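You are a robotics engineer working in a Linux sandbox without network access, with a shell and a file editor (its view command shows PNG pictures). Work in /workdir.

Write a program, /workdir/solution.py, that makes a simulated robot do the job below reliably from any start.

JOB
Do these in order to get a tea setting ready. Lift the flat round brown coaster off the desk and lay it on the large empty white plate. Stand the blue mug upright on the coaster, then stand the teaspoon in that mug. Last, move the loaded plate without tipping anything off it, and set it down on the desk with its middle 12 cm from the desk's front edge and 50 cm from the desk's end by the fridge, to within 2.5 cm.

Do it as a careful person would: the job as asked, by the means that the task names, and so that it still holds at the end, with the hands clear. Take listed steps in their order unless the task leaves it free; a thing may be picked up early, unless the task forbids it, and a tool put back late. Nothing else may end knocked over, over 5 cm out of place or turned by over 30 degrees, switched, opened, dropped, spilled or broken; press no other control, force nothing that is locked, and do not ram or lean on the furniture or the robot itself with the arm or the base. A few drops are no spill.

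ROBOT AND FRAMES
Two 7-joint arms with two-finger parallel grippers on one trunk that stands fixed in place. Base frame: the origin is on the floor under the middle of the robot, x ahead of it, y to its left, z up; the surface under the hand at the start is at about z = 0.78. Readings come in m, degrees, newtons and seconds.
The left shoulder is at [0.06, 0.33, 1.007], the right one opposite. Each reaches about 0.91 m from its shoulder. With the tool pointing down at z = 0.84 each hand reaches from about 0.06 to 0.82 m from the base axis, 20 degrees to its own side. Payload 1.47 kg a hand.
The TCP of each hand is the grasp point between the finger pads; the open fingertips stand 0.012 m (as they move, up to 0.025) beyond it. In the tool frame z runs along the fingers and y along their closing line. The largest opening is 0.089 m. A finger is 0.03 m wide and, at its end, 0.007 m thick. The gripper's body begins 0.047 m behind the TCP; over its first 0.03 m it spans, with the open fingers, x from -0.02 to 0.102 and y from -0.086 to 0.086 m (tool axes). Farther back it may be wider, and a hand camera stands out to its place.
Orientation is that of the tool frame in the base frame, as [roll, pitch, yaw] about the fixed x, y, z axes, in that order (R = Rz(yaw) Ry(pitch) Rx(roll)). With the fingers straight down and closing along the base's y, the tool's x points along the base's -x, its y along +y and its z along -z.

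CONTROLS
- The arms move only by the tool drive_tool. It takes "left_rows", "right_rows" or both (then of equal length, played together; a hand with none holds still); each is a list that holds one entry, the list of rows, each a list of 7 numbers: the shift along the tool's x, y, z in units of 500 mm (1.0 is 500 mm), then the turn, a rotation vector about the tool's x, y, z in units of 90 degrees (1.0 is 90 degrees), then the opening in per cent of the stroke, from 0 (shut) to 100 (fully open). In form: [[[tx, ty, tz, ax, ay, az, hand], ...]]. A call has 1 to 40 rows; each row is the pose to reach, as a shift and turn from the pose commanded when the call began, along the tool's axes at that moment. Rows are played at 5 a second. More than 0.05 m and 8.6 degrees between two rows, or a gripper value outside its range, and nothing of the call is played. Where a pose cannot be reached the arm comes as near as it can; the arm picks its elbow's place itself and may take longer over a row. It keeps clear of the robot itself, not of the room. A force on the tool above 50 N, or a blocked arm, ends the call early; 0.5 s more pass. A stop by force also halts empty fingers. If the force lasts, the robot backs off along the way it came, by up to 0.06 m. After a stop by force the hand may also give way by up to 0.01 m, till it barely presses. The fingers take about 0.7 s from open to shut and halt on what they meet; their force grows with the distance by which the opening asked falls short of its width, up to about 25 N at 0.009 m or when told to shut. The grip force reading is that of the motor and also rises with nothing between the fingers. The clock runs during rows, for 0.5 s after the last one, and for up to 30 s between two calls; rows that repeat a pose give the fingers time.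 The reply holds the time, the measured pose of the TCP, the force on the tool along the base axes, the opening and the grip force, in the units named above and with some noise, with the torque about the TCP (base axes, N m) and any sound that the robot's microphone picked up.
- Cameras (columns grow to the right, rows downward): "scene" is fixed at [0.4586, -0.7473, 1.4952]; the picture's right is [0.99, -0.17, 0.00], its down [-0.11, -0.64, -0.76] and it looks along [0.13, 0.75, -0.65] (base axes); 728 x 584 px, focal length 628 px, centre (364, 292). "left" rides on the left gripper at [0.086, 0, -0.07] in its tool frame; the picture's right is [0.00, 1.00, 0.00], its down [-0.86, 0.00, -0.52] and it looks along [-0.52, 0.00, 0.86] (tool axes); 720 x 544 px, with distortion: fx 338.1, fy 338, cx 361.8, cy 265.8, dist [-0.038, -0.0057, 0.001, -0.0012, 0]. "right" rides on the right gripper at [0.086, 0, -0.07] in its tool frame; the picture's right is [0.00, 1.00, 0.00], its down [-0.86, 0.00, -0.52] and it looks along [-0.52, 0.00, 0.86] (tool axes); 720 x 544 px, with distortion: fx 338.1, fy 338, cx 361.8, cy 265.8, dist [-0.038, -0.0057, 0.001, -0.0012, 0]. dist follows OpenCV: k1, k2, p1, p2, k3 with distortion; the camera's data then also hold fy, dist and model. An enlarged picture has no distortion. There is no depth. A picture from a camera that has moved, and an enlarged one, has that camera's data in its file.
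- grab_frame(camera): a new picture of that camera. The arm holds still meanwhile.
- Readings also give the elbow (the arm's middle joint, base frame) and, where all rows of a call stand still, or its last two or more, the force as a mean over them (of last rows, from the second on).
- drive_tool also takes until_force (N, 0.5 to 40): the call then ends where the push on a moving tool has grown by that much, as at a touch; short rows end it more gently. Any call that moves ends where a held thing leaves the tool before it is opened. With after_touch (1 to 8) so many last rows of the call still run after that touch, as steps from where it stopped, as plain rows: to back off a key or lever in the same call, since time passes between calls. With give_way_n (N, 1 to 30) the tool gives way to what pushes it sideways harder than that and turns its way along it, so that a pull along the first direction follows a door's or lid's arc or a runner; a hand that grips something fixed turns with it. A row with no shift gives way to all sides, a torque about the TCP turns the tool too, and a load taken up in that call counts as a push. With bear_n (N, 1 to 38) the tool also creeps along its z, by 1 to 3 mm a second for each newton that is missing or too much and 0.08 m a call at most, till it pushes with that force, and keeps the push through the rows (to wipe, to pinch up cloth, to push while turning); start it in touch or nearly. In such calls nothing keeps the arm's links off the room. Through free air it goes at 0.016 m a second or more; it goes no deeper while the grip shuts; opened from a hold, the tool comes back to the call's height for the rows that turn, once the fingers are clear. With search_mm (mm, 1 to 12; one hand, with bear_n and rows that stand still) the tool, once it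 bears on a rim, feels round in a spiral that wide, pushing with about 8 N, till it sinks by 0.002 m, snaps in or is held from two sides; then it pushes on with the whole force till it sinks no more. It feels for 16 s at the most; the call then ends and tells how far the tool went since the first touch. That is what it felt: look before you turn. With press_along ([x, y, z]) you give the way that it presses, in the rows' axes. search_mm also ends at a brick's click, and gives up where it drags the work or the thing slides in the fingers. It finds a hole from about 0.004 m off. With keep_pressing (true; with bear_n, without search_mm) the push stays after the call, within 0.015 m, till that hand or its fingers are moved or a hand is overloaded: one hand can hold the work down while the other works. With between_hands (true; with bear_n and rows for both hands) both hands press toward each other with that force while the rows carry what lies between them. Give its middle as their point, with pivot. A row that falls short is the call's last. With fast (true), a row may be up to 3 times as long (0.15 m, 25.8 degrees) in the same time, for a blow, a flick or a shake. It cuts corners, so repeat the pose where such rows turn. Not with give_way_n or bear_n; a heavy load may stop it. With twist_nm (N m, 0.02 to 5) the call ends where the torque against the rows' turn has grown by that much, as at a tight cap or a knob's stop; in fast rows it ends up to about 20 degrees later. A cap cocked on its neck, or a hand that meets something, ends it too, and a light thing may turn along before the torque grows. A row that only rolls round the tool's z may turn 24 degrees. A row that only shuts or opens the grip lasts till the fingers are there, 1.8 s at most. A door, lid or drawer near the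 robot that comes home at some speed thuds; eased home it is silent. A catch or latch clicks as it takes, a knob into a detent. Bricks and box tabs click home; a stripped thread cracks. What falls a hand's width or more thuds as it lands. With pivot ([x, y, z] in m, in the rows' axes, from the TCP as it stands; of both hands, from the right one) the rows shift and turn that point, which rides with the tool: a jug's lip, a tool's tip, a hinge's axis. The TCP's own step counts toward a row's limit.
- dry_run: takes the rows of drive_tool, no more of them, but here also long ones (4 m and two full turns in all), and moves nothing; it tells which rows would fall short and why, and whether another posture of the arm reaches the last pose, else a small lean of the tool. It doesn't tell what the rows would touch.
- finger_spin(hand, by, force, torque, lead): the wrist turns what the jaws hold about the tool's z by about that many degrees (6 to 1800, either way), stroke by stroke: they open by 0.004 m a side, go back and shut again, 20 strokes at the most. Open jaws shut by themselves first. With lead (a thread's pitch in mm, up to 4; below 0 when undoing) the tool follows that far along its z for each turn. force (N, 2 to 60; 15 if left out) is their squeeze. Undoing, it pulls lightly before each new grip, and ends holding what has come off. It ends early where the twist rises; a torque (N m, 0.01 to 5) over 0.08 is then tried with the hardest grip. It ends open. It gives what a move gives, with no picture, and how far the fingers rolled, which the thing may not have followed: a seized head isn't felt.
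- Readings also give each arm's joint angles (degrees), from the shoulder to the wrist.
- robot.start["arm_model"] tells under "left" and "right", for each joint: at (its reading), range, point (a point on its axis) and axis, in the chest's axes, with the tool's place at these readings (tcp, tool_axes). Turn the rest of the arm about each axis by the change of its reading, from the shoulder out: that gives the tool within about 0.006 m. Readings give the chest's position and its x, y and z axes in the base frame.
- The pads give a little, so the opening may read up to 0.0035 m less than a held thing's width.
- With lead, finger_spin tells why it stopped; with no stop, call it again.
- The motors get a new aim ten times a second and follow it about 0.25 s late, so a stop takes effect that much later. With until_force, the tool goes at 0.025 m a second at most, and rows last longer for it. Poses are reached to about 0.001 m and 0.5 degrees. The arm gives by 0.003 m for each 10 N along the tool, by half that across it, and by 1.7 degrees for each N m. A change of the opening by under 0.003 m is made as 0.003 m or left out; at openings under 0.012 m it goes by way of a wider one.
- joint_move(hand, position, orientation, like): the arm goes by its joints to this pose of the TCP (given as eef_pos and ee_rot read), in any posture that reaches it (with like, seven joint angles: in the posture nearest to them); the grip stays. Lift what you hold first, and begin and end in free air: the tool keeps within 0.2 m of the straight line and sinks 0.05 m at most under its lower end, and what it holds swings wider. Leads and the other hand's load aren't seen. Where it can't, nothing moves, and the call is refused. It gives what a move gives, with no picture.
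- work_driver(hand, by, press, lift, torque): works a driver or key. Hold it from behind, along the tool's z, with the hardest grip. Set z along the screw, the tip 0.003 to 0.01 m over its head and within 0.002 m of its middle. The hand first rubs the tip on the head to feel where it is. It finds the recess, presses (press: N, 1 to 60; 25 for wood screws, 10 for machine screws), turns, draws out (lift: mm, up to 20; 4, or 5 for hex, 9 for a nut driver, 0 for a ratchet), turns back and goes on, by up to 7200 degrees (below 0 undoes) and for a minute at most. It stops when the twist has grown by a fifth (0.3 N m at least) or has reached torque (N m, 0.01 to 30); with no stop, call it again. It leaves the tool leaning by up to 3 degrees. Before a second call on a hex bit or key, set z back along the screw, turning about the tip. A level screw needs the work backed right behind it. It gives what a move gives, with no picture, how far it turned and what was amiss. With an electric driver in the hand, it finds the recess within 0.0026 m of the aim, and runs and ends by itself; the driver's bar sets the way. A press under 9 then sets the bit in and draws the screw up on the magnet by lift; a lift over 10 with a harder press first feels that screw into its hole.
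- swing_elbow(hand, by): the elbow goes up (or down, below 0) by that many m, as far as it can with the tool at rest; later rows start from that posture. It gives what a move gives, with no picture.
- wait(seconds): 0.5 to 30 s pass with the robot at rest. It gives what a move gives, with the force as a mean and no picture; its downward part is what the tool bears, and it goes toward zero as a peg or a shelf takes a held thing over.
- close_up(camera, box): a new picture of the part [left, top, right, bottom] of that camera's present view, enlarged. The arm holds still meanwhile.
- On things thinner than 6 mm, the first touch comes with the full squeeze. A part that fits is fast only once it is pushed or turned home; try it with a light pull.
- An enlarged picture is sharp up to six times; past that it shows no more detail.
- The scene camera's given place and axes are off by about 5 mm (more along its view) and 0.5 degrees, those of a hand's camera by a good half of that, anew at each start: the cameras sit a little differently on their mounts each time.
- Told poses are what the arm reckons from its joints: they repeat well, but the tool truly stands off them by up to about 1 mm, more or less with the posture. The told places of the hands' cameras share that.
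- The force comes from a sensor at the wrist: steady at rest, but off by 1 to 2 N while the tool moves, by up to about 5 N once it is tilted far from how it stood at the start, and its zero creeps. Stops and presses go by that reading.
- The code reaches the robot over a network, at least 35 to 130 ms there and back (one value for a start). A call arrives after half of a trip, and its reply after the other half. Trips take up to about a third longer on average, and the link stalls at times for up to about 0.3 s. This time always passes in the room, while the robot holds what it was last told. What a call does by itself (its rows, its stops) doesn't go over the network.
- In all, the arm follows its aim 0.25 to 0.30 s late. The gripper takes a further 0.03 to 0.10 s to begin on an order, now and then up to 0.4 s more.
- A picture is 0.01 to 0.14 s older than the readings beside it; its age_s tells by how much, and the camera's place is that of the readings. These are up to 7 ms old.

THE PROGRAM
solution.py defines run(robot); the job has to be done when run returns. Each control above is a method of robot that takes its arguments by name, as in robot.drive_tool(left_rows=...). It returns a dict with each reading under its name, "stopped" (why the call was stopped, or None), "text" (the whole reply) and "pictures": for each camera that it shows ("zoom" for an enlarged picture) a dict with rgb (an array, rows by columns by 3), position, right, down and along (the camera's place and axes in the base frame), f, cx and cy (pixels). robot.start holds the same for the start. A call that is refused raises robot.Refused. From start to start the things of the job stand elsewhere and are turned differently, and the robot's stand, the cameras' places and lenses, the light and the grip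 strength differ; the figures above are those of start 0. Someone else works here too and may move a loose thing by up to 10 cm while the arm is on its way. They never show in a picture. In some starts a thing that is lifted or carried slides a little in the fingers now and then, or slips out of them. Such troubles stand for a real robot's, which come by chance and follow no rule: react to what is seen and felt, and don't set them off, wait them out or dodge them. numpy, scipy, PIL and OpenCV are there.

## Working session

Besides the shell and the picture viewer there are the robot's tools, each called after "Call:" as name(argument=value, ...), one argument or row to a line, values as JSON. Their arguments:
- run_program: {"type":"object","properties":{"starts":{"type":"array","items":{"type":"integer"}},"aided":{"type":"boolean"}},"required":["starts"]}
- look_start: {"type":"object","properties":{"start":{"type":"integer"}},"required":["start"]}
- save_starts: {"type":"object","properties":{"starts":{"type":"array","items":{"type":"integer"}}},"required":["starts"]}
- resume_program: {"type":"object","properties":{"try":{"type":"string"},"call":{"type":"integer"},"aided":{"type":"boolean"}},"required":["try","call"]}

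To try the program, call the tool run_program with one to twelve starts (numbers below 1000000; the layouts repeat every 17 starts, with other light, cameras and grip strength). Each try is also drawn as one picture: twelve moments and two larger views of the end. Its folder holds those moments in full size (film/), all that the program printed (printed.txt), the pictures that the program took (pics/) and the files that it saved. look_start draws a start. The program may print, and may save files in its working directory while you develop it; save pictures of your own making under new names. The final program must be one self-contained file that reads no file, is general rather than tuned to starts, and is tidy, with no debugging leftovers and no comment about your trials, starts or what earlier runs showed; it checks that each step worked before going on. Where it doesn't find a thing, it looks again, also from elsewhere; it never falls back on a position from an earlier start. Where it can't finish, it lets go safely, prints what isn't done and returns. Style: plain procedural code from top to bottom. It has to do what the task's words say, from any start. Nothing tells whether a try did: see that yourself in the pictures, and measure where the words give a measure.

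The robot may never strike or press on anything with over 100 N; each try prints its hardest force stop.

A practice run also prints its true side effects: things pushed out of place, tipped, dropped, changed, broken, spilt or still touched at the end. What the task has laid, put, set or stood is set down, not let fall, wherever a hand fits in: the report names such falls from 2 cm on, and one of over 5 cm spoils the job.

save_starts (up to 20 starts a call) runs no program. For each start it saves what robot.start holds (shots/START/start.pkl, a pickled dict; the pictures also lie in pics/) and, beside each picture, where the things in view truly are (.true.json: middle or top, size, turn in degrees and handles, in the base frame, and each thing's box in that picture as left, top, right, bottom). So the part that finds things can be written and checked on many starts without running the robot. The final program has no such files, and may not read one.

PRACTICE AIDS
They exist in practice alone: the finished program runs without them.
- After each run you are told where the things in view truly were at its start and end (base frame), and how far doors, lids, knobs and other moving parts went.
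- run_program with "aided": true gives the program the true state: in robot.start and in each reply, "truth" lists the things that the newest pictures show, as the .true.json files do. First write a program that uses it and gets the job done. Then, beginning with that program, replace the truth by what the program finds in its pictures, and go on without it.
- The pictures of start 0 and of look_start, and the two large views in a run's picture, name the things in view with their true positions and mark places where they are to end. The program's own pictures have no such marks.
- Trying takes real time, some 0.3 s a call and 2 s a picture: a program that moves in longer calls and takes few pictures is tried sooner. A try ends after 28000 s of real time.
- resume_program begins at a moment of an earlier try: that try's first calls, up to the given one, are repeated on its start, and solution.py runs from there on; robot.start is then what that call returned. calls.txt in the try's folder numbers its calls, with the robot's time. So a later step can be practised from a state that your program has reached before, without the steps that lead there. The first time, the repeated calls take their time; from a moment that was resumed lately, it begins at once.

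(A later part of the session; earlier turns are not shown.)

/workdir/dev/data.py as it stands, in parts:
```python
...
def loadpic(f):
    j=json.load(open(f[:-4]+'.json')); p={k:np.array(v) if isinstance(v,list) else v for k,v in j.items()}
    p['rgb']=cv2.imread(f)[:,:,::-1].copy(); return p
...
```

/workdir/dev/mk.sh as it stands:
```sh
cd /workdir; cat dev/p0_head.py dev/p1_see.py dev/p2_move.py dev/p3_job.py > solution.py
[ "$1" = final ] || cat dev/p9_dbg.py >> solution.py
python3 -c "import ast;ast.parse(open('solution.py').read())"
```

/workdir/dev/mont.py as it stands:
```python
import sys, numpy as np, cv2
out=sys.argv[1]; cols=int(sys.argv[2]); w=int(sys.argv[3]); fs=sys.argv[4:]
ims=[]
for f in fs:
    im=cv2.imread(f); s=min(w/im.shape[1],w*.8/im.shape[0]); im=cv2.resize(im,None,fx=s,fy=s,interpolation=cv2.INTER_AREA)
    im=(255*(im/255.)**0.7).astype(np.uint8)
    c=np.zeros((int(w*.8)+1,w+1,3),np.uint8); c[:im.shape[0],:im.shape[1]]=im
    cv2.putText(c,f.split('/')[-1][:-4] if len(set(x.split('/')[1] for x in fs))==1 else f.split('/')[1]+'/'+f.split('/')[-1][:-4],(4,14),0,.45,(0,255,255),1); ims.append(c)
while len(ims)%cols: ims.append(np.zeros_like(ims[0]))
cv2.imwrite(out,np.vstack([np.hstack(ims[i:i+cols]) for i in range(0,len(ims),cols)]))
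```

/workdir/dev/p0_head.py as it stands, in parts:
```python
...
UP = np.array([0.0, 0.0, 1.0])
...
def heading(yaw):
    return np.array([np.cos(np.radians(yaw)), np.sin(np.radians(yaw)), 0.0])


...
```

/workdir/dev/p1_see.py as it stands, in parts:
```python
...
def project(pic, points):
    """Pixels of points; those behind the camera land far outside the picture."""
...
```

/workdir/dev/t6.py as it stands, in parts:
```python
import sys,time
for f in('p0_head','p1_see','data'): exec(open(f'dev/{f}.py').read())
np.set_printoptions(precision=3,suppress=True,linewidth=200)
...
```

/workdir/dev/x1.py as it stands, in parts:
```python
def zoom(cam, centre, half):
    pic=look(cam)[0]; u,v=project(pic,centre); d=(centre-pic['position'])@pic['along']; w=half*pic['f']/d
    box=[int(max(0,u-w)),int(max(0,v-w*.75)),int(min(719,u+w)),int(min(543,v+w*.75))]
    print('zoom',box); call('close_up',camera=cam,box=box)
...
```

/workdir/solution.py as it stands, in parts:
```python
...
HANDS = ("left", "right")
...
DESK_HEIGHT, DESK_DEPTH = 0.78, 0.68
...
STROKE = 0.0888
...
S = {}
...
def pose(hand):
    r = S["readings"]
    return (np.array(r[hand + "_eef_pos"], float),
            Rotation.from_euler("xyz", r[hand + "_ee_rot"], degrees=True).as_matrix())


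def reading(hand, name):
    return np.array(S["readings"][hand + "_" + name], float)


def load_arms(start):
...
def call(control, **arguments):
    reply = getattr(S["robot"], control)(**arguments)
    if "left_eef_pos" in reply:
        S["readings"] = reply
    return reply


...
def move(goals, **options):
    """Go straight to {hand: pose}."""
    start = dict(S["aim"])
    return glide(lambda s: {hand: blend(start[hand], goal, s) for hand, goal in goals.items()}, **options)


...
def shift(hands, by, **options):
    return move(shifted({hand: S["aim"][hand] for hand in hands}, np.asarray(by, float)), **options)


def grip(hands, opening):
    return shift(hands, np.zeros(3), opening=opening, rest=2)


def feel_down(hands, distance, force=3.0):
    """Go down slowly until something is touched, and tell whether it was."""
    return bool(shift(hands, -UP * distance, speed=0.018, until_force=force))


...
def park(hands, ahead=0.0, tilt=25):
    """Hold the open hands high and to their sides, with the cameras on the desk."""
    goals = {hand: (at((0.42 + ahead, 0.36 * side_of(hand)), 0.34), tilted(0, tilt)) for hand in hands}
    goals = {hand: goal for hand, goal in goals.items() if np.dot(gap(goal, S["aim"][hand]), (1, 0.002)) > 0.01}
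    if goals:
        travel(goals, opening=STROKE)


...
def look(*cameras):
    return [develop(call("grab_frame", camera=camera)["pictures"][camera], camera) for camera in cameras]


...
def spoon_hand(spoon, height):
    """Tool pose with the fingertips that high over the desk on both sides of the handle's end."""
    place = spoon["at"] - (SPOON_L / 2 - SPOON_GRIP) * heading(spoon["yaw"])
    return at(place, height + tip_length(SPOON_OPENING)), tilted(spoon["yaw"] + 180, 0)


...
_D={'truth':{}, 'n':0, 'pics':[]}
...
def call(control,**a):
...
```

```bash
cd /workdir; ls runs/010_start0/pics/*.png; python3 dev/mont.py dev/m.png 2 720 runs/010_start0/pics/*zoom*.png
```

```text
runs/010_start0/pics/000_left.png
runs/010_start0/pics/000_right.png
runs/010_start0/pics/000_scene.png
runs/010_start0/pics/008_left.png
runs/010_start0/pics/009_zoom.png
runs/010_start0/pics/014_left.png
runs/010_start0/pics/015_zoom.png
runs/010_start0/pics/017_left.png
runs/010_start0/pics/018_zoom.png
runs/010_start0/pics/020_left.png
runs/010_start0/pics/021_zoom.png
runs/010_start0/pics/022_left.png
runs/010_start0/pics/023_zoom.png
runs/010_start0/pics/029_left.png
runs/010_start0/pics/030_zoom.png
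```

View /workdir/dev/m.png

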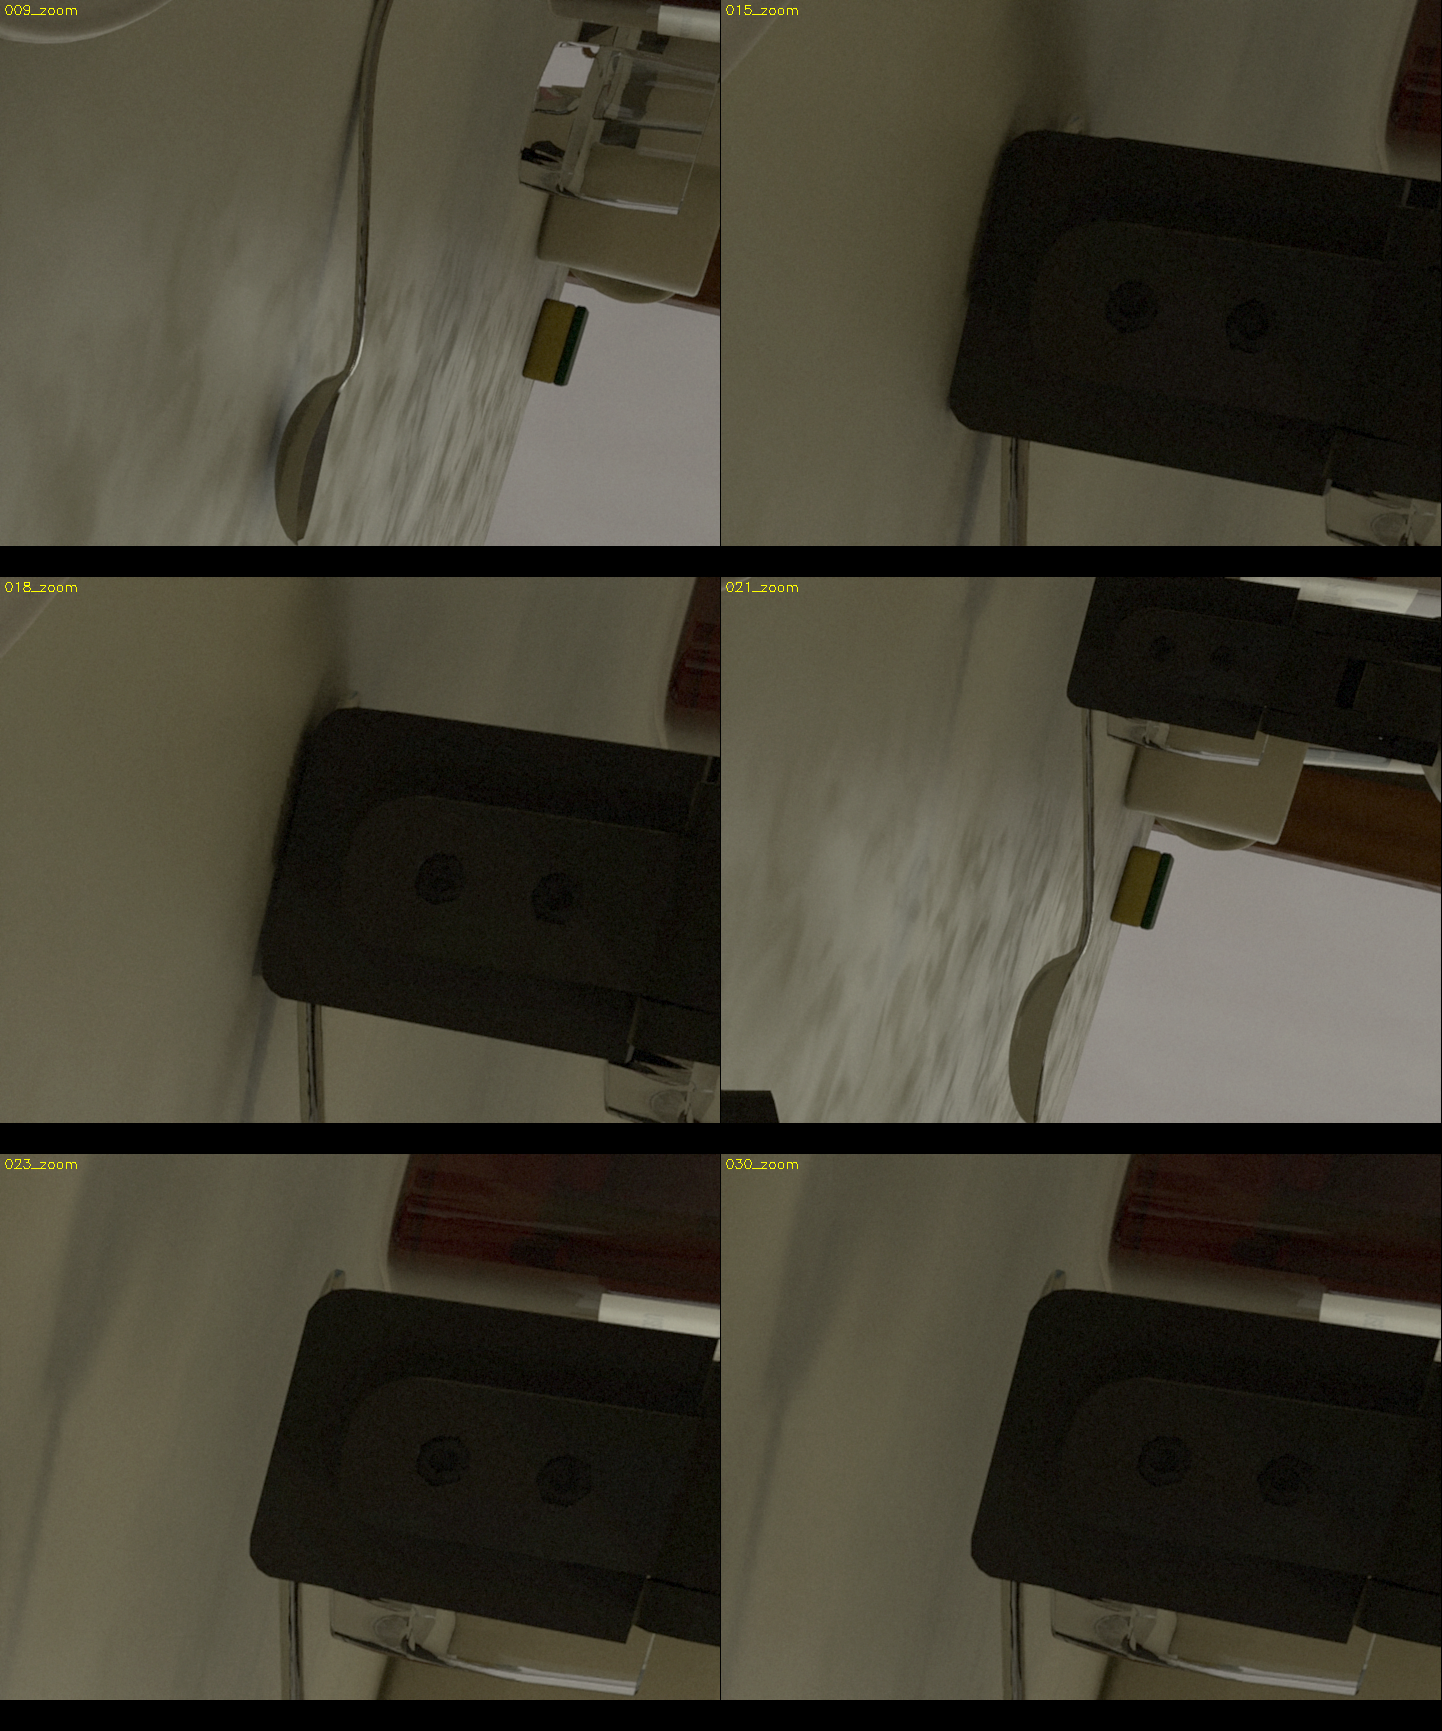

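```bash
cd /workdir; cat > dev/t7.py <<'EOF'
import sys
for f in('p0_head','p1_see','data'): exec(open(f'dev/{f}.py').read())
def view(f,c,yaw,e2,h=(-0.008,0.03),step=0.0001):
    p=loadpic(f); u,v=np.meshgrid(np.arange(-0.08,0.08,step),np.arange(h[1],h[0],-step))
    pts=np.array(c)+u[...,None]*heading(yaw)+v[...,None]*e2
    im=cv2.remap(p['rgb'],project(p,pts).astype(np.float32),None,cv2.INTER_CUBIC)
    im=(255*(im/ np.percentile(im,98)).clip(0,1)**0.8).astype(np.uint8)[:,:,::-1].copy()
    for x in np.arange(-0.08,0.08,0.01): 
        k=int((x+0.08)/step); cv2.line(im,(k,0),(k,12),(0,255,255)); cv2.putText(im,'%d'%round((x+0.07)*1000),(k+2,24),0,0.45,(0,255,255))
    for z in np.arange(-0.02,0.03,0.005):
        k=int((h[1]-z)/step)
        for x in range(0,1600,100): cv2.line(im,(x,k),(x+6,k),(0,0,255) if abs(z)<1e-6 else (255,200,0))
    return im
a=view('runs/010_start0/pics/009_zoom.png',[0.523,-0.289,0.78],-159,UP)
import glob
fs=sorted(glob.glob('runs/009_start0/pics/*right.png')); 
for f in fs:
    p=loadpic(f)
    if p['position'][2]<0.95 and p['position'][1]<-0.2: print(f,p['position']); break
b=view(f,[0.524,-0.291,0.785],-159,heading(-69),(-0.022,0.022))
cv2.imwrite('dev/m.png',np.vstack([a,b]))
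EOF
python3 dev/t7.py
```

```text
runs/009_start0/pics/084_right.png [ 0.6519 -0.2413  0.9321]
```

View /workdir/dev/m.png

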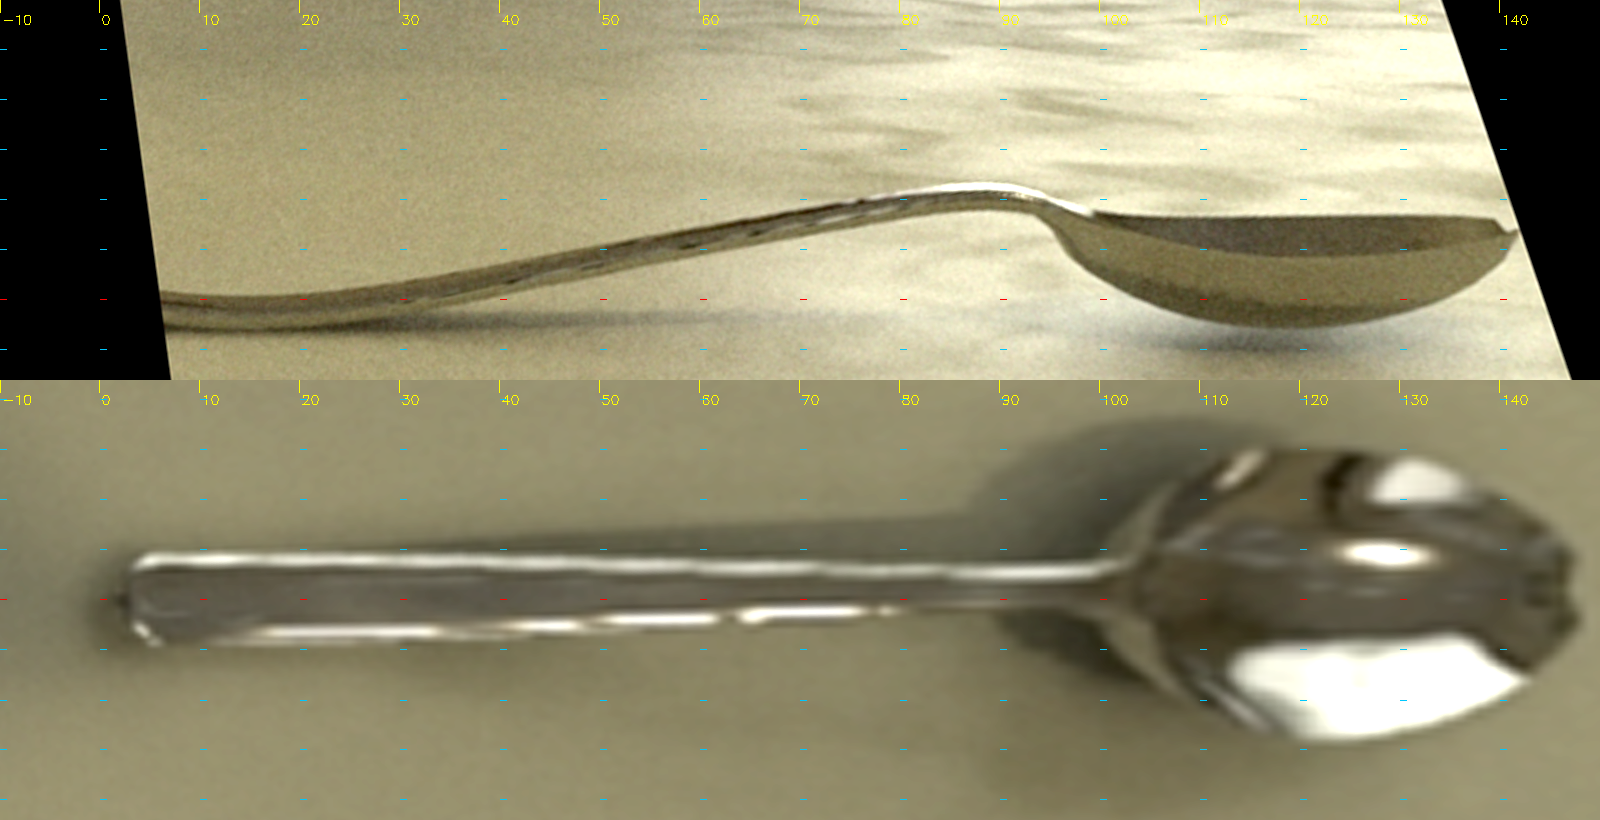

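```bash
cd /workdir; cat > dev/x0.py <<'EOF'

def init(robot):
    S.clear()
    S.update({"robot": robot, "readings": robot.start, "desk": DESK_HEIGHT, "desk colour": {}})
    S["aim"] = {hand: pose(hand) for hand in HANDS}
    S["opening"] = {hand: STROKE for hand in HANDS}
    load_arms(robot.start)
def zoom(cam, centre, half):
    pic=look(cam)[0]; u,v=project(pic,centre); d=(centre-pic['position'])@pic['along']; w=half*pic['f']/d
    box=[int(max(0,u-w)),int(max(0,v-w*.75)),int(min(719,u+w)),int(min(543,v+w*.75))]
    print('zoom',box); call('close_up',camera=cam,box=box)
def tr(n): return _D.get('now',{}).get(n) or _D['truth'][n]
EOF
cat > dev/x2.py <<'EOF'
def _run(robot):
    global SPOON_GRIP
    init(robot); park(HANDS); h='right'
    first=True
    for g in (0.047,0.055,0.04,0.07,0.03)*2:
        SPOON_GRIP=g
        t=tr('teaspoon'); sp={'at':np.array(t['centre']),'yaw':t['yaw']}
        (travel if first else move)({h:spoon_hand(sp,0.02)},opening=0.03); first=False
        move({h:spoon_hand(sp,0.005)})
        feel_down([h],0.02,2)
        grip([h],0); a=(float(reading(h,'opening')),tr('teaspoon')['tilt'],float(reading(h,'ft_force')[2]))
        low=S['aim'][h]
        shift([h],UP*0.04,speed=0.05); b=(float(reading(h,'opening')),tr('teaspoon')['tilt'])
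        shift([h],UP*0.1,speed=0.15)
        shift([h],UP*-0.1,speed=0.15,rest=2); c=(float(reading(h,'opening')),tr('teaspoon')['tilt'])
        print('RES',g,t['tilt'],a,b,c)
        move({h:(low[0]+UP*0.002,low[1])},speed=0.06)
        grip([h],0.03); shift([h],UP*0.03)
EOF
sh dev/mk.sh; cat dev/x0.py dev/x2.py >> solution.py
```

```text
(no output)
```

Call:
run_program(
  starts=[0,1,2,5],
  aided=true,
)

```text
start 0: the program ran to its end; ended at 150 s after 104 calls; force stops 1, the hardest at 200 N; side effects: none; picture: runs/011_start0/film.png
truly, at the start (base frame, m): coaster middle [0.482, 0.204, 0.783], turned -38.0 degrees; side plate middle [0.594, -0.025, 0.79], turned 81.0 degrees; mug middle [0.917, 0.137, 0.827], turned -160.0 degrees; teaspoon middle [0.523, -0.289, 0.787], turned -159.0 degrees; desk top fridge end top [0.69, 0.21, 0.78], turned -90.0 degrees
truly, at the end (base frame, m): coaster middle [0.482, 0.204, 0.783], turned -38.0 degrees; side plate middle [0.594, -0.025, 0.79], turned 81.0 degrees; mug middle [0.917, 0.137, 0.827], turned -160.0 degrees; teaspoon middle [0.596, -0.244, 0.787], turned -104.0 degrees; desk top fridge end top [0.69, 0.21, 0.78], turned -90.0 degrees; blue rag middle [0.743, -0.321, 0.804], its own corners [[0.734, -0.284, 0.783], [0.684, -0.386, 0.783], [0.815, -0.365, 0.786], [0.717, -0.213, 0.783]], 31% lying open; top desk drawer middle [0.556, -0.369, 0.672], slid to 0.0 (shut 0.0, open 0.34); tea bag middle [0.9, -0.366, 0.791], turned -90.0 degrees; saucer middle [0.9, -0.39, 0.79], turned -90.0 degrees; green rag middle [0.453, 0.509, 0.787], its own corners [[0.347, 0.581, 0.783], [0.349, 0.566, 0.79], [0.526, 0.6, 0.79], [0.525, 0.603, 0.783]], 53% lying open;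 plum drink bottle middle [0.73, -0.55, 0.881], turned -82.0 degrees; tea bag middle [0.902, -0.414, 0.79], turned -86.0 degrees; lid middle [0.73, -0.55, 0.978], turned -82.0 degrees; middle desk drawer middle [0.535, -0.369, 0.441], slid to 0.0 (shut 0.0, open 0.34)
truly, parts that move: top desk drawer slides from 0 (shut) to 340 (open) mm: 0 at the start, 0 to 0 on the way, 0 at the end; middle desk drawer slides from 0 (shut) to 340 (open) mm: 0 at the start, 0 to 0 on the way, 0 at the end; surface cleaner bottle trigger turns from 0 (shut) to 20 (open) degrees: -0 at the start, -0 to -0 on the way, -0 at the end
 so far: 1, the hardest at 200 N
RES 0.07 5 (0.0067, 5, 0.6) (0.0, 14) (0.0, 18)
      T teaspoon [0.6, -0.248, 0.787] -123.0 tilt 18 [0.776, 0.799]
#92 t134 _run:1052<run:1020 r p[0.6040 -0.2695 0.8074] F[0.2 -0.1 0.2] o0.0000 
      TXT stops so far: 1, the hardest at 200 N
      T teaspoon [0.585, -0.241, 0.787] -120.0 tilt 18 [0.776, 0.799]
#93 t136 grip:443<_run:1053 r p[0.6041 -0.2695 0.8073] F[0.2 0.0 0.0] o0.0300 
      TXT stops so far: 1, the hardest at 200 N
#94 t136 _run:1053<run:1020 r p[0.6039 -0.2691 0.8364] F[0.1 -0.2 -0.6] o0.0300 
      TXT stops so far: 1, the hardest at 200 N
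#95 t138 _run:1043<run:1020 r p[0.6038 -0.2079 0.8248] F[0.3 -0.1 -0.2] o0.0300 
      TXT stops so far: 1, the hardest at 200 N
#96 t138 _run:1044<run:1020 r p[0.6036 -0.2084 0.8100] F[0.3 0.1 0.4] o0.0300 
      TXT stops so far: 1, the hardest at 200 N
#97 t140 feel_down:448<_run:1045 r p[0.6041 -0.2083 0.8050] F[0.0 -0.1 0.7] o0.0300 STOP stopped in row 4 (right hand): the force on the tool changed by as much as was asked; the commanded pose now l
      TXT stops so far: 1, the hardest at 200 N
      T teaspoon [0.586, -0.243, 0.79] -112.0 tilt 91 [0.77, 0.811]
#98 t141 grip:443<_run:1046 r p[0.6043 -0.2084 0.8061] F[0.5 0.1 2.6] o0.0031 
      TXT stops so far: 1, the hardest at 200 N
      T teaspoon [0.585, -0.243, 0.83] -112.0 tilt 91 [0.809, 0.85]
#99 t143 _run:1048<run:1020 r p[0.6037 -0.2078 0.8455] F[-0.1 0.0 -0.3] o0.0031 
      TXT stops so far: 1, the hardest at 200 N
      T teaspoon [0.586, -0.242, 0.929] -112.0 tilt 91 [0.911, 0.947]
#100 t145 _run:1049<run:1020 r p[0.6036 -0.2082 0.9449] F[0.2 0.0 -0.7] o0.0028 
      TXT stops so far: 1, the hardest at 200 N
      T teaspoon [0.587, -0.241, 0.829] -112.0 tilt 92 [0.814, 0.844]
#101 t147 _run:1050<run:1020 r p[0.6038 -0.2082 0.8451] F[0.1 0.1 -0.2] o0.0028 
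      TXT stops so far: 1, the hardest at 200 N
RES 0.03 18 (0.0031, 91, 2.6) (0.0031, 91) (0.0028, 92)
      T teaspoon [0.587, -0.24, 0.793] -112.0 tilt 93 [0.777, 0.81]
#102 t148 _run:1052<run:1020 r p[0.6041 -0.2072 0.8087] F[-0.4 0.4 2.7] o0.0028 
      TXT stops so far: 1, the hardest at 200 N
      T teaspoon [0.596, -0.244, 0.787] -104.0 tilt 18 [0.776, 0.799]
#103 t150 grip:443<_run:1053 r p[0.6037 -0.2084 0.8064] F[0.1 0.1 0.1] o0.0300 
      TXT stops so far: 1, the hardest at 200 N
#104 t150 _run:1053<run:1020 r p[0.6037 -0.2081 0.8361] F[0.3 -0.1 -0.3] o0.0300 
      TXT stops so far: 1, the hardest at 200 N
END calls 104 t 150.4

start 1: the program ran to its end; ended at 157 s after 104 calls; force stops 0; side effects: none; picture: runs/011_start1/film.png
truly, at the start (base frame, m): coaster middle [0.547, 0.369, 0.783], turned -44.0 degrees; side plate middle [0.526, 0.059, 0.79], turned -170.0 degrees; mug middle [0.727, 0.079, 0.827], turned 144.0 degrees; teaspoon middle [0.489, -0.272, 0.787], turned -42.0 degrees; desk top fridge end top [0.69, 0.26, 0.78], turned -90.0 degrees; green rag middle [0.453, 0.559, 0.787], its own corners [[0.347, 0.631, 0.783], [0.349, 0.616, 0.79], [0.526, 0.65, 0.79], [0.525, 0.653, 0.783]], 53% lying open
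truly, at the end (base frame, m): coaster middle [0.547, 0.369, 0.783], turned -44.0 degrees; side plate middle [0.526, 0.059, 0.79], turned -170.0 degrees; mug middle [0.727, 0.079, 0.827], turned 144.0 degrees; teaspoon middle [0.486, -0.273, 0.787], turned -43.0 degrees; desk top fridge end top [0.69, 0.26, 0.78], turned -90.0 degrees; top desk drawer middle [0.556, -0.319, 0.672], slid to 0.0 (shut 0.0, open 0.34); blue rag middle [0.743, -0.271, 0.804], its own corners [[0.734, -0.234, 0.783], [0.684, -0.336, 0.783], [0.815, -0.315, 0.786], [0.717, -0.163, 0.783]], 31% lying open; plum drink bottle middle [0.73, -0.5, 0.881], turned -82.0 degrees; green rag middle [0.453, 0.559, 0.787], its own corners [[0.347, 0.631, 0.783], [0.349, 0.616, 0.79], [0.526, 0.65, 0.79], [0.525, 0.653, 0.783]], 53% lying open; lid middle [0.73, -0.5, 0.978], turned -82.0 degrees; middle desk drawer middle [0.535, -0.319, 0.441], slid to 0.0 (shut 0.0, open 0.34)
truly, parts that move: top desk drawer slides from 0 (shut) to 340 (open) mm: 0 at the start, 0 to 0 on the way, 0 at the end; middle desk drawer slides from 0 (shut) to 340 (open) mm: 0 at the start, 0 to 0 on the way, 0 at the end
 0.0] o0.0296 
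#87 t131 feel_down:448<_run:1045 r p[0.4870 -0.2722 0.8051] F[0.5 0.4 0.5] o0.0296 STOP stopped in row 4 (right hand): the force on the tool changed by as much as was asked; the commanded pose now l
#88 t132 grip:443<_run:1046 r p[0.4869 -0.2722 0.8052] F[0.0 0.6 0.4] o0.0068 
      T teaspoon [0.487, -0.272, 0.827] -43.0 tilt 0 [0.82, 0.834]
#89 t134 _run:1048<run:1020 r p[0.4870 -0.2718 0.8453] F[0.2 0.1 -0.1] o0.0068 
      T teaspoon [0.486, -0.272, 0.927] -43.0 tilt 0 [0.92, 0.934]
#90 t136 _run:1049<run:1020 r p[0.4867 -0.2727 0.9451] F[-0.2 0.4 -0.4] o0.0068 
      T teaspoon [0.486, -0.272, 0.827] -43.0 tilt 0 [0.82, 0.834]
#91 t138 _run:1050<run:1020 r p[0.4867 -0.2720 0.8449] F[0.0 0.0 0.3] o0.0068 
RES 0.07 0 (0.0068, 0, 0.4) (0.0068, 0) (0.0068, 0)
      T teaspoon [0.487, -0.272, 0.789] -43.0 tilt 0 [0.781, 0.796]
#92 t140 _run:1052<run:1020 r p[0.4872 -0.2722 0.8064] F[0.1 0.3 -0.3] o0.0068 
      T teaspoon [0.486, -0.272, 0.787] -42.0 tilt 0 [0.78, 0.794]
#93 t141 grip:443<_run:1053 r p[0.4868 -0.2722 0.8065] F[-0.1 0.2 0.1] o0.0300 
#94 t142 _run:1053<run:1020 r p[0.4868 -0.2724 0.8366] F[-0.1 0.1 -0.1] o0.0300 
#95 t143 _run:1043<run:1020 r p[0.4562 -0.2460 0.8247] F[0.2 0.0 -0.2] o0.0300 
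#96 t144 _run:1044<run:1020 r p[0.4558 -0.2456 0.8092] F[0.4 0.2 0.0] o0.0300 
#97 t146 feel_down:448<_run:1045 r p[0.4563 -0.2449 0.8051] F[0.1 0.2 0.4] o0.0300 STOP stopped in row 4 (right hand): the force on the tool changed by as much as was asked; the commanded pose now l
#98 t147 grip:443<_run:1046 r p[0.4563 -0.2449 0.8054] F[-0.1 0.1 1.1] o0.0087 
      T teaspoon [0.486, -0.273, 0.826] -42.0 tilt 0 [0.819, 0.834]
#99 t149 _run:1048<run:1020 r p[0.4562 -0.2457 0.8448] F[0.2 0.1 -0.3] o0.0087 
      T teaspoon [0.486, -0.273, 0.927] -43.0 tilt 1 [0.919, 0.935]
#100 t151 _run:1049<run:1020 r p[0.4563 -0.2455 0.9452] F[-0.1 0.3 -0.4] o0.0087 
      T teaspoon [0.485, -0.273, 0.827] -43.0 tilt 1 [0.819, 0.835]
#101 t153 _run:1050<run:1020 r p[0.4558 -0.2455 0.8445] F[-0.2 0.4 0.0] o0.0087 
RES 0.03 0 (0.0087, 0, 1.1) (0.0087, 0) (0.0087, 1)
      T teaspoon [0.485, -0.273, 0.789] -43.0 tilt 1 [0.781, 0.797]
#102 t154 _run:1052<run:1020 r p[0.4559 -0.2452 0.8067] F[0.1 0.6 -0.4] o0.0087 
      T teaspoon [0.486, -0.273, 0.787] -43.0 tilt 0 [0.78, 0.794]
#103 t156 grip:443<_run:1053 r p[0.4562 -0.2452 0.8069] F[-0.2 0.6 0.0] o0.0296 
#104 t157 _run:1053<run:1020 r p[0.4565 -0.2462 0.8365] F[-0.3 0.4 -0.1] o0.0296 
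END calls 104 t 156.9

start 2: the program ran to its end; ended at 151 s after 104 calls; force stops 0; side effects: none; picture: runs/011_start2/film.png
truly, at the start (base frame, m): coaster middle [0.464, 0.274, 0.783], turned 6.0 degrees; side plate middle [0.486, 0.008, 0.79], turned 82.0 degrees; mug middle [0.913, 0.317, 0.827], turned 19.0 degrees; teaspoon middle [0.547, -0.304, 0.787], turned 79.0 degrees; desk top fridge end top [0.69, 0.26, 0.78], turned -90.0 degrees; green rag middle [0.453, 0.559, 0.787], its own corners [[0.347, 0.631, 0.783], [0.349, 0.616, 0.79], [0.526, 0.65, 0.79], [0.525, 0.653, 0.783]], 53% lying open
truly, at the end (base frame, m): coaster middle [0.464, 0.274, 0.783], turned 6.0 degrees; side plate middle [0.486, 0.008, 0.79], turned 82.0 degrees; mug middle [0.913, 0.317, 0.827], turned 19.0 degrees; teaspoon middle [0.544, -0.319, 0.787], turned 48.0 degrees; desk top fridge end top [0.69, 0.26, 0.78], turned -90.0 degrees; top desk drawer middle [0.556, -0.319, 0.672], slid to 0.0 (shut 0.0, open 0.34); blue rag middle [0.743, -0.271, 0.804], its own corners [[0.734, -0.234, 0.783], [0.684, -0.336, 0.783], [0.815, -0.315, 0.786], [0.717, -0.163, 0.783]], 31% lying open; saucer middle [0.9, -0.34, 0.79], turned -90.0 degrees; tea bag middle [0.9, -0.316, 0.791], turned -90.0 degrees; tea bag middle [0.902, -0.364, 0.79], turned -86.0 degrees; green rag middle [0.453, 0.559, 0.787], its own corners [[0.347, 0.631, 0.783], [0.349, 0.616, 0.79], [0.526, 0.65, 0.79], [0.525, 0.653, 0.783]], 53% lying open; middle desk drawer middle [0.535, -0.319, 0.441], slid to 0.0 (shut 0.0, open 0.34)
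truly, parts that move: top desk drawer slides from 0 (shut) to 340 (open) mm: 0 at the start, 0 to 0 on the way, 0 at the end; middle desk drawer slides from 0 (shut) to 340 (open) mm: 0 at the start, 0 to 0 on the way, 0 at the end
3 -0.4 0.3] o0.0305 STOP stopped in row 4 (right hand): the force on the tool changed by as much as was asked; the commanded pose now l
      T teaspoon [0.544, -0.318, 0.787] 48.0 tilt 3 [0.779, 0.795]
#88 t128 grip:443<_run:1046 r p[0.5441 -0.3179 0.8053] F[0.2 -0.2 -0.1] o0.0067 
      T teaspoon [0.544, -0.318, 0.827] 48.0 tilt 3 [0.819, 0.835]
#89 t130 _run:1048<run:1020 r p[0.5437 -0.3176 0.8452] F[-0.3 -0.1 -0.4] o0.0067 
      T teaspoon [0.544, -0.318, 0.928] 48.0 tilt 3 [0.92, 0.936]
#90 t132 _run:1049<run:1020 r p[0.5441 -0.3180 0.9455] F[0.0 0.3 0.0] o0.0067 
      T teaspoon [0.544, -0.318, 0.827] 48.0 tilt 3 [0.819, 0.835]
#91 t134 _run:1050<run:1020 r p[0.5441 -0.3178 0.8445] F[-0.1 -0.2 -0.2] o0.0067 
RES 0.07 13 (0.0067, 3, -0.1) (0.0067, 3) (0.0067, 3)
      T teaspoon [0.544, -0.318, 0.789] 48.0 tilt 3 [0.781, 0.797]
#92 t135 _run:1052<run:1020 r p[0.5441 -0.3178 0.8072] F[-0.3 -0.5 -0.3] o0.0067 
      T teaspoon [0.544, -0.318, 0.787] 48.0 tilt 0 [0.78, 0.794]
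#93 t137 grip:443<_run:1053 r p[0.5438 -0.3175 0.8072] F[0.0 -0.1 -0.2] o0.0300 
#94 t138 _run:1053<run:1020 r p[0.5439 -0.3173 0.8367] F[-0.1 -0.1 -0.2] o0.0300 
#95 t138 _run:1043<run:1020 r p[0.5172 -0.3483 0.8241] F[0.0 -0.1 -0.1] o0.0300 
#96 t139 _run:1044<run:1020 r p[0.5173 -0.3490 0.8096] F[-0.3 -0.5 0.1] o0.0300 
#97 t141 feel_down:448<_run:1045 r p[0.5173 -0.3478 0.8054] F[-0.3 -0.2 0.6] o0.0300 STOP stopped in row 4 (right hand): the force on the tool changed by as much as was asked; the commanded pose now l
#98 t142 grip:443<_run:1046 r p[0.5173 -0.3479 0.8056] F[0.1 -0.5 0.8] o0.0087 
      T teaspoon [0.545, -0.318, 0.827] 48.0 tilt 0 [0.82, 0.834]
#99 t144 _run:1048<run:1020 r p[0.5178 -0.3483 0.8449] F[-0.1 -0.2 -0.1] o0.0087 
      T teaspoon [0.545, -0.319, 0.928] 48.0 tilt 0 [0.921, 0.935]
#100 t146 _run:1049<run:1020 r p[0.5173 -0.3487 0.9458] F[-0.2 -0.6 -0.4] o0.0087 
      T teaspoon [0.545, -0.319, 0.827] 48.0 tilt 0 [0.82, 0.834]
#101 t148 _run:1050<run:1020 r p[0.5176 -0.3487 0.8450] F[-0.2 -0.3 -0.1] o0.0087 
RES 0.03 0 (0.0087, 0, 0.8) (0.0087, 0) (0.0087, 0)
      T teaspoon [0.545, -0.319, 0.787] 48.0 tilt 2 [0.78, 0.795]
#102 t149 _run:1052<run:1020 r p[0.5177 -0.3480 0.8069] F[0.3 -0.4 -0.2] o0.0084 
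      T teaspoon [0.544, -0.319, 0.787] 48.0 tilt 0 [0.78, 0.794]
#103 t150 grip:443<_run:1053 r p[0.5174 -0.3482 0.8070] F[0.0 -0.2 -0.1] o0.0297 
#104 t151 _run:1053<run:1020 r p[0.5169 -0.3484 0.8367] F[-0.3 0.0 0.0] o0.0297 
END calls 104 t 151.3

start 5: the program ran to its end; ended at 151 s after 104 calls; force stops 0; side effects: none; picture: runs/011_start5/film.png
truly, at the start (base frame, m): coaster middle [0.575, 0.21, 0.783], turned 61.0 degrees; side plate middle [0.576, -0.081, 0.79], turned 2.0 degrees; mug middle [0.803, 0.191, 0.827], turned -158.0 degrees; teaspoon middle [0.445, -0.272, 0.787], turned 31.0 degrees; desk top fridge end top [0.69, 0.21, 0.78], turned -90.0 degrees; green rag middle [0.453, 0.509, 0.787], its own corners [[0.346, 0.581, 0.783], [0.349, 0.566, 0.79], [0.526, 0.6, 0.79], [0.525, 0.603, 0.783]], 53% lying open
truly, at the end (base frame, m): coaster middle [0.575, 0.21, 0.783], turned 61.0 degrees; side plate middle [0.576, -0.081, 0.79], turned 2.0 degrees; mug middle [0.803, 0.191, 0.827], turned -158.0 degrees; teaspoon middle [0.441, -0.28, 0.787], turned 37.0 degrees; desk top fridge end top [0.69, 0.21, 0.78], turned -90.0 degrees; top desk drawer middle [0.556, -0.369, 0.672], slid to 0.0 (shut 0.0, open 0.34); blue rag middle [0.743, -0.321, 0.804], its own corners [[0.734, -0.284, 0.783], [0.684, -0.386, 0.783], [0.815, -0.365, 0.786], [0.717, -0.212, 0.783]], 31% lying open; green rag middle [0.453, 0.509, 0.787], its own corners [[0.346, 0.581, 0.783], [0.349, 0.566, 0.79], [0.526, 0.6, 0.79], [0.525, 0.603, 0.783]], 53% lying open; middle desk drawer middle [0.535, -0.369, 0.441], slid to 0.0 (shut 0.0, open 0.34)
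truly, parts that move: top desk drawer slides from 0 (shut) to 340 (open) mm: 0 at the start, 0 to 0 on the way, 0 at the end; middle desk drawer slides from 0 (shut) to 340 (open) mm: 0 at the start, 0 to 0 on the way, 0 at the end
1045 r p[0.4354 -0.2675 0.8050] F[-0.2 -0.3 0.6] o0.0299 STOP stopped in row 4 (right hand): the force on the tool changed by as much as was asked; the commanded pose now l
      T teaspoon [0.435, -0.267, 0.787] 54.0 tilt 9 [0.778, 0.796]
#88 t127 grip:443<_run:1046 r p[0.4354 -0.2675 0.8050] F[0.3 -0.1 0.5] o0.0069 
      T teaspoon [0.432, -0.273, 0.787] 54.0 tilt 5 [0.779, 0.795]
#89 t129 _run:1048<run:1020 r p[0.4356 -0.2677 0.8451] F[0.0 -0.2 0.0] o0.0000 STOP stopped in row 6 (right hand): the held thing left the tool; the commanded pose is now the measured one
#90 t130 _run:1049<run:1020 r p[0.4356 -0.2681 0.9449] F[0.1 0.1 -0.2] o0.0000 
#91 t132 _run:1050<run:1020 r p[0.4357 -0.2677 0.8452] F[0.1 -0.1 0.2] o0.0000 
RES 0.07 18 (0.0069, 9, 0.5) (0.0, 5) (0.0, 5)
      T teaspoon [0.434, -0.274, 0.787] 54.0 tilt 16 [0.776, 0.798]
#92 t134 _run:1052<run:1020 r p[0.4374 -0.2692 0.8176] F[-3.1 -3.0 22.4] o0.0000 
      T teaspoon [0.431, -0.271, 0.787] 54.0 tilt 13 [0.777, 0.798]
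#93 t136 grip:443<_run:1053 r p[0.4376 -0.2697 0.8185] F[0.0 0.0 0.0] o0.0299 
#94 t137 _run:1053<run:1020 r p[0.4357 -0.2680 0.8367] F[0.0 -0.1 0.0] o0.0299 
#95 t138 _run:1043<run:1020 r p[0.4076 -0.3027 0.8250] F[0.1 -0.1 -0.1] o0.0299 
#96 t139 _run:1044<run:1020 r p[0.4073 -0.3028 0.8104] F[0.2 0.0 -0.2] o0.0299 
#97 t140 feel_down:448<_run:1045 r p[0.4079 -0.3030 0.8050] F[0.1 -0.1 0.0] o0.0299 STOP stopped in row 5 (right hand): the force on the tool changed by as much as was asked; the commanded pose now l
#98 t142 grip:443<_run:1046 r p[0.4078 -0.3031 0.8054] F[0.1 -0.5 1.3] o0.0087 
      T teaspoon [0.432, -0.272, 0.83] 51.0 tilt 14 [0.817, 0.842]
#99 t144 _run:1048<run:1020 r p[0.4082 -0.3030 0.8457] F[0.1 -0.1 -0.4] o0.0087 
      T teaspoon [0.433, -0.273, 0.926] 45.0 tilt 89 [0.904, 0.947]
#100 t145 _run:1049<run:1020 r p[0.4080 -0.3033 0.9456] F[0.1 0.0 -0.3] o0.0032 
      T teaspoon [0.434, -0.273, 0.825] 45.0 tilt 89 [0.804, 0.847]
#101 t147 _run:1050<run:1020 r p[0.4083 -0.3032 0.8449] F[0.3 -0.2 -0.2] o0.0032 
RES 0.03 13 (0.0087, 13, 1.3) (0.0087, 14) (0.0032, 89)
      T teaspoon [0.434, -0.273, 0.79] 45.0 tilt 86 [0.77, 0.811]
#102 t149 _run:1052<run:1020 r p[0.4083 -0.3030 0.8103] F[-2.0 0.5 9.1] o0.0032 
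      T teaspoon [0.441, -0.28, 0.787] 37.0 tilt 13 [0.777, 0.798]
#103 t151 grip:443<_run:1053 r p[0.4083 -0.3031 0.8103] F[0.0 -0.1 0.1] o0.0299 
#104 t151 _run:1053<run:1020 r p[0.4083 -0.3029 0.8371] F[0.3 0.1 0.1] o0.0299 
END calls 104 t 151.4
```

```bash
cd /workdir; for d in $(ls -d runs/* | tail -4); do echo $d; grep -E 'RES|left the tool|heard|REFUSED' $d/printed.txt | cut -c1-200; done
```

```text
runs/011_start0
RES 0.047 0 (0.0084, 0, 0.6) (0.0084, 0) (0.0084, 0)
#20 t34 _run:1049<run:1020 r p[0.5367 -0.2845 0.9450] F[0.0 0.0 -0.2] o0.0000 STOP stopped in row 5 (right hand): the held thing left the tool; the commanded pose is now the measured one
RES 0.055 0 (0.0076, 0, 0.3) (0.0076, 0) (0.0, 13)
RES 0.04 18 (0.0028, 91, 2.6) (0.0028, 91) (0.0028, 91)
RES 0.07 18 (0.0067, 13, 0.8) (0.0067, 13) (0.0067, 13)
RES 0.03 0 (0.0087, 1, 0.8) (0.0087, 1) (0.0087, 1)
RES 0.047 5 (0.0081, 5, 0.3) (0.0081, 5) (0.0081, 4)
RES 0.055 5 (0.0076, 5, 0.8) (0.0076, 5) (0.0076, 5)
RES 0.04 5 (0.0087, 5, 0.7) (0.0087, 5) (0.0087, 5)
#90 t132 _run:1049<run:1020 r p[0.6051 -0.2690 0.8457] F[0.0 0.0 -0.1] o0.0000 STOP stopped in row 1 (right hand): the held thing left the tool; the commanded pose is now the measured one
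RES 0.07 5 (0.0067, 5, 0.6) (0.0, 14) (0.0, 18)
RES 0.03 18 (0.0031, 91, 2.6) (0.0031, 91) (0.0028, 92)
runs/011_start1
RES 0.047 0 (0.0084, 0, 0.5) (0.0084, 0) (0.0084, 0)
RES 0.055 0 (0.0076, 0, 0.6) (0.0076, 0) (0.0076, 0)
RES 0.04 0 (0.0087, 0, 0.7) (0.0087, 0) (0.0087, 0)
RES 0.07 0 (0.0068, 0, 0.7) (0.0068, 0) (0.0068, 0)
RES 0.03 0 (0.0087, 0, 0.5) (0.0087, 0) (0.0087, 0)
RES 0.047 0 (0.0084, 0, 0.6) (0.0084, 0) (0.0084, 0)
RES 0.055 0 (0.0076, 0, 0.9) (0.0076, 0) (0.0076, 0)
RES 0.04 0 (0.0087, 0, 1.0) (0.0087, 0) (0.0087, 0)
RES 0.07 0 (0.0068, 0, 0.4) (0.0068, 0) (0.0068, 0)
RES 0.03 0 (0.0087, 0, 1.1) (0.0087, 0) (0.0087, 1)
runs/011_start2
RES 0.047 0 (0.0084, 0, 0.6) (0.0084, 0) (0.0084, 0)
RES 0.055 0 (0.0076, 1, 0.2) (0.0076, 1) (0.0076, 1)
RES 0.04 3 (0.0087, 2, 0.8) (0.0087, 2) (0.0087, 2)
#41 t63 _run:1050<run:1020 r p[0.5465 -0.3051 0.8452] F[-0.2 -0.3 -0.5] o0.0000 STOP stopped in row 7 (right hand): the held thing left the tool; the commanded pose is now the measured one
RES 0.07 5 (0.0067, 5, 0.6) (0.0067, 5) (0.0, 13)
RES 0.03 13 (0.0087, 14, 1.2) (0.0087, 16) (0.0031, 83)
RES 0.047 13 (0.0084, 9, 0.1) (0.0084, 9) (0.0084, 9)
RES 0.055 13 (0.0076, 12, 0.1) (0.0076, 12) (0.0076, 12)
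RES 0.04 13 (0.0087, 13, 0.6) (0.0087, 13) (0.0087, 13)
RES 0.07 13 (0.0067, 3, -0.1) (0.0067, 3) (0.0067, 3)
RES 0.03 0 (0.0087, 0, 0.8) (0.0087, 0) (0.0087, 0)
runs/011_start5
RES 0.047 0 (0.0085, 0, 0.7) (0.0085, 0) (0.0085, 0)
RES 0.055 0 (0.0076, 0, 0.4) (0.0076, 0) (0.0076, 0)
RES 0.04 0 (0.0087, 0, 0.8) (0.0087, 0) (0.0087, 0)
RES 0.07 0 (0.0069, 0, 0.5) (0.0069, 0) (0.0069, 0)
#49 t73 _run:1048<run:1020 r p[0.4095 -0.2919 0.8426] F[-0.2 -0.1 0.1] o0.0000 STOP stopped in row 6 (right hand): the held thing left the tool; the commanded pose is now the measured one
RES 0.03 5 (0.0087, 5, 1.0) (0.0, 5) (0.0, 5)
RES 0.047 18 (0.008, 18, 0.7) (0.008, 18) (0.008, 18)
RES 0.055 18 (0.0076, 14, 0.2) (0.0076, 14) (0.0076, 19)
RES 0.04 18 (0.0028, 92, 2.0) (0.0028, 92) (0.0028, 91)
#89 t129 _run:1048<run:1020 r p[0.4356 -0.2677 0.8451] F[0.0 -0.2 0.0] o0.0000 STOP stopped in row 6 (right hand): the held thing left the tool; the commanded pose is now the measured one
RES 0.07 18 (0.0069, 9, 0.5) (0.0, 5) (0.0, 5)
RES 0.03 13 (0.0087, 13, 1.3) (0.0087, 14) (0.0032, 89)
```

```bash
cd /workdir; grep -n -B8 -A4 -m1 'hardest' runs/011_start0/printed.txt | cut -c1-260; grep -A12 -m1 '^#49' runs/011_start5/printed.txt | cut -c1-220
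```

```text
137-#87 t128 feel_down:448<_run:1045 r p[0.6051 -0.2688 0.8051] F[-0.1 -0.1 0.5] o0.0297 STOP stopped in row 4 (right hand): the force on the tool changed by as much as was asked; the commanded pose now l
138-#88 t129 grip:443<_run:1046 r p[0.6051 -0.2687 0.8052] F[0.3 0.1 0.6] o0.0067 
139-      T teaspoon [0.612, -0.254, 0.788] -121.0 tilt 14 [0.776, 0.801]
140-#89 t131 _run:1048<run:1020 r p[0.6051 -0.2689 0.8451] F[0.0 0.0 -0.3] o0.0000 
141-      T teaspoon [0.612, -0.253, 0.787] -120.0 tilt 18 [0.776, 0.799]
142-#90 t132 _run:1049<run:1020 r p[0.6051 -0.2690 0.8457] F[0.0 0.0 -0.1] o0.0000 STOP stopped in row 1 (right hand): the held thing left the tool; the commanded pose is now the measured one
143-      T teaspoon [0.608, -0.249, 0.787] -119.0 tilt 18 [0.776, 0.799]
144-#91 t133 _run:1050<run:1020 r p[0.6191 -0.2742 0.8047] F[-2.4 0.2 5.2] o0.0000 STOP stopped in row 5 (right hand): the force on the tool passed its limit at 200 N (the readings are from after th
145:      TXT stops so far: 1, the hardest at 200 N
146-RES 0.07 5 (0.0067, 5, 0.6) (0.0, 14) (0.0, 18)
147-      T teaspoon [0.6, -0.248, 0.787] -123.0 tilt 18 [0.776, 0.799]
148-#92 t134 _run:1052<run:1020 r p[0.6040 -0.2695 0.8074] F[0.2 -0.1 0.2] o0.0000 
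149-      TXT stops so far: 1, the hardest at 200 N
#49 t73 _run:1048<run:1020 r p[0.4095 -0.2919 0.8426] F[-0.2 -0.1 0.1] o0.0000 STOP stopped in row 6 (right hand): the held thing left the tool; the commanded pose is now the measured one
#50 t75 _run:1049<run:1020 r p[0.4096 -0.2922 0.9426] F[0.1 0.3 0.0] o0.0000 
#51 t77 _run:1050<run:1020 r p[0.4093 -0.2922 0.8426] F[-0.1 -0.1 0.0] o0.0000 
RES 0.03 5 (0.0087, 5, 1.0) (0.0, 5) (0.0, 5)
#52 t78 _run:1052<run:1020 r p[0.4096 -0.2927 0.8112] F[-3.4 -0.2 10.6] o0.0000 
      T teaspoon [0.444, -0.276, 0.787] 31.0 tilt 18 [0.776, 0.799]
#53 t80 grip:443<_run:1053 r p[0.4093 -0.2928 0.8116] F[-0.2 0.1 0.0] o0.0299 
#54 t81 _run:1053<run:1020 r p[0.4096 -0.2923 0.8371] F[0.0 0.1 0.2] o0.0299 
#55 t82 _run:1043<run:1020 r p[0.4236 -0.2874 0.8249] F[0.0 0.1 0.3] o0.0299 
#56 t82 _run:1044<run:1020 r p[0.4237 -0.2867 0.8093] F[0.0 0.1 0.1] o0.0299 
#57 t84 feel_down:448<_run:1045 r p[0.4240 -0.2871 0.8052] F[-0.1 -0.3 0.7] o0.0299 STOP stopped in row 4 (right hand): the force on the tool changed by as much as was asked; the commanded pose now l
#58 t86 grip:443<_run:1046 r p[0.4240 -0.2871 0.8053] F[0.2 -0.2 0.7] o0.0080 
      T teaspoon [0.443, -0.276, 0.827] 33.0 tilt 18 [0.815, 0.839]
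```

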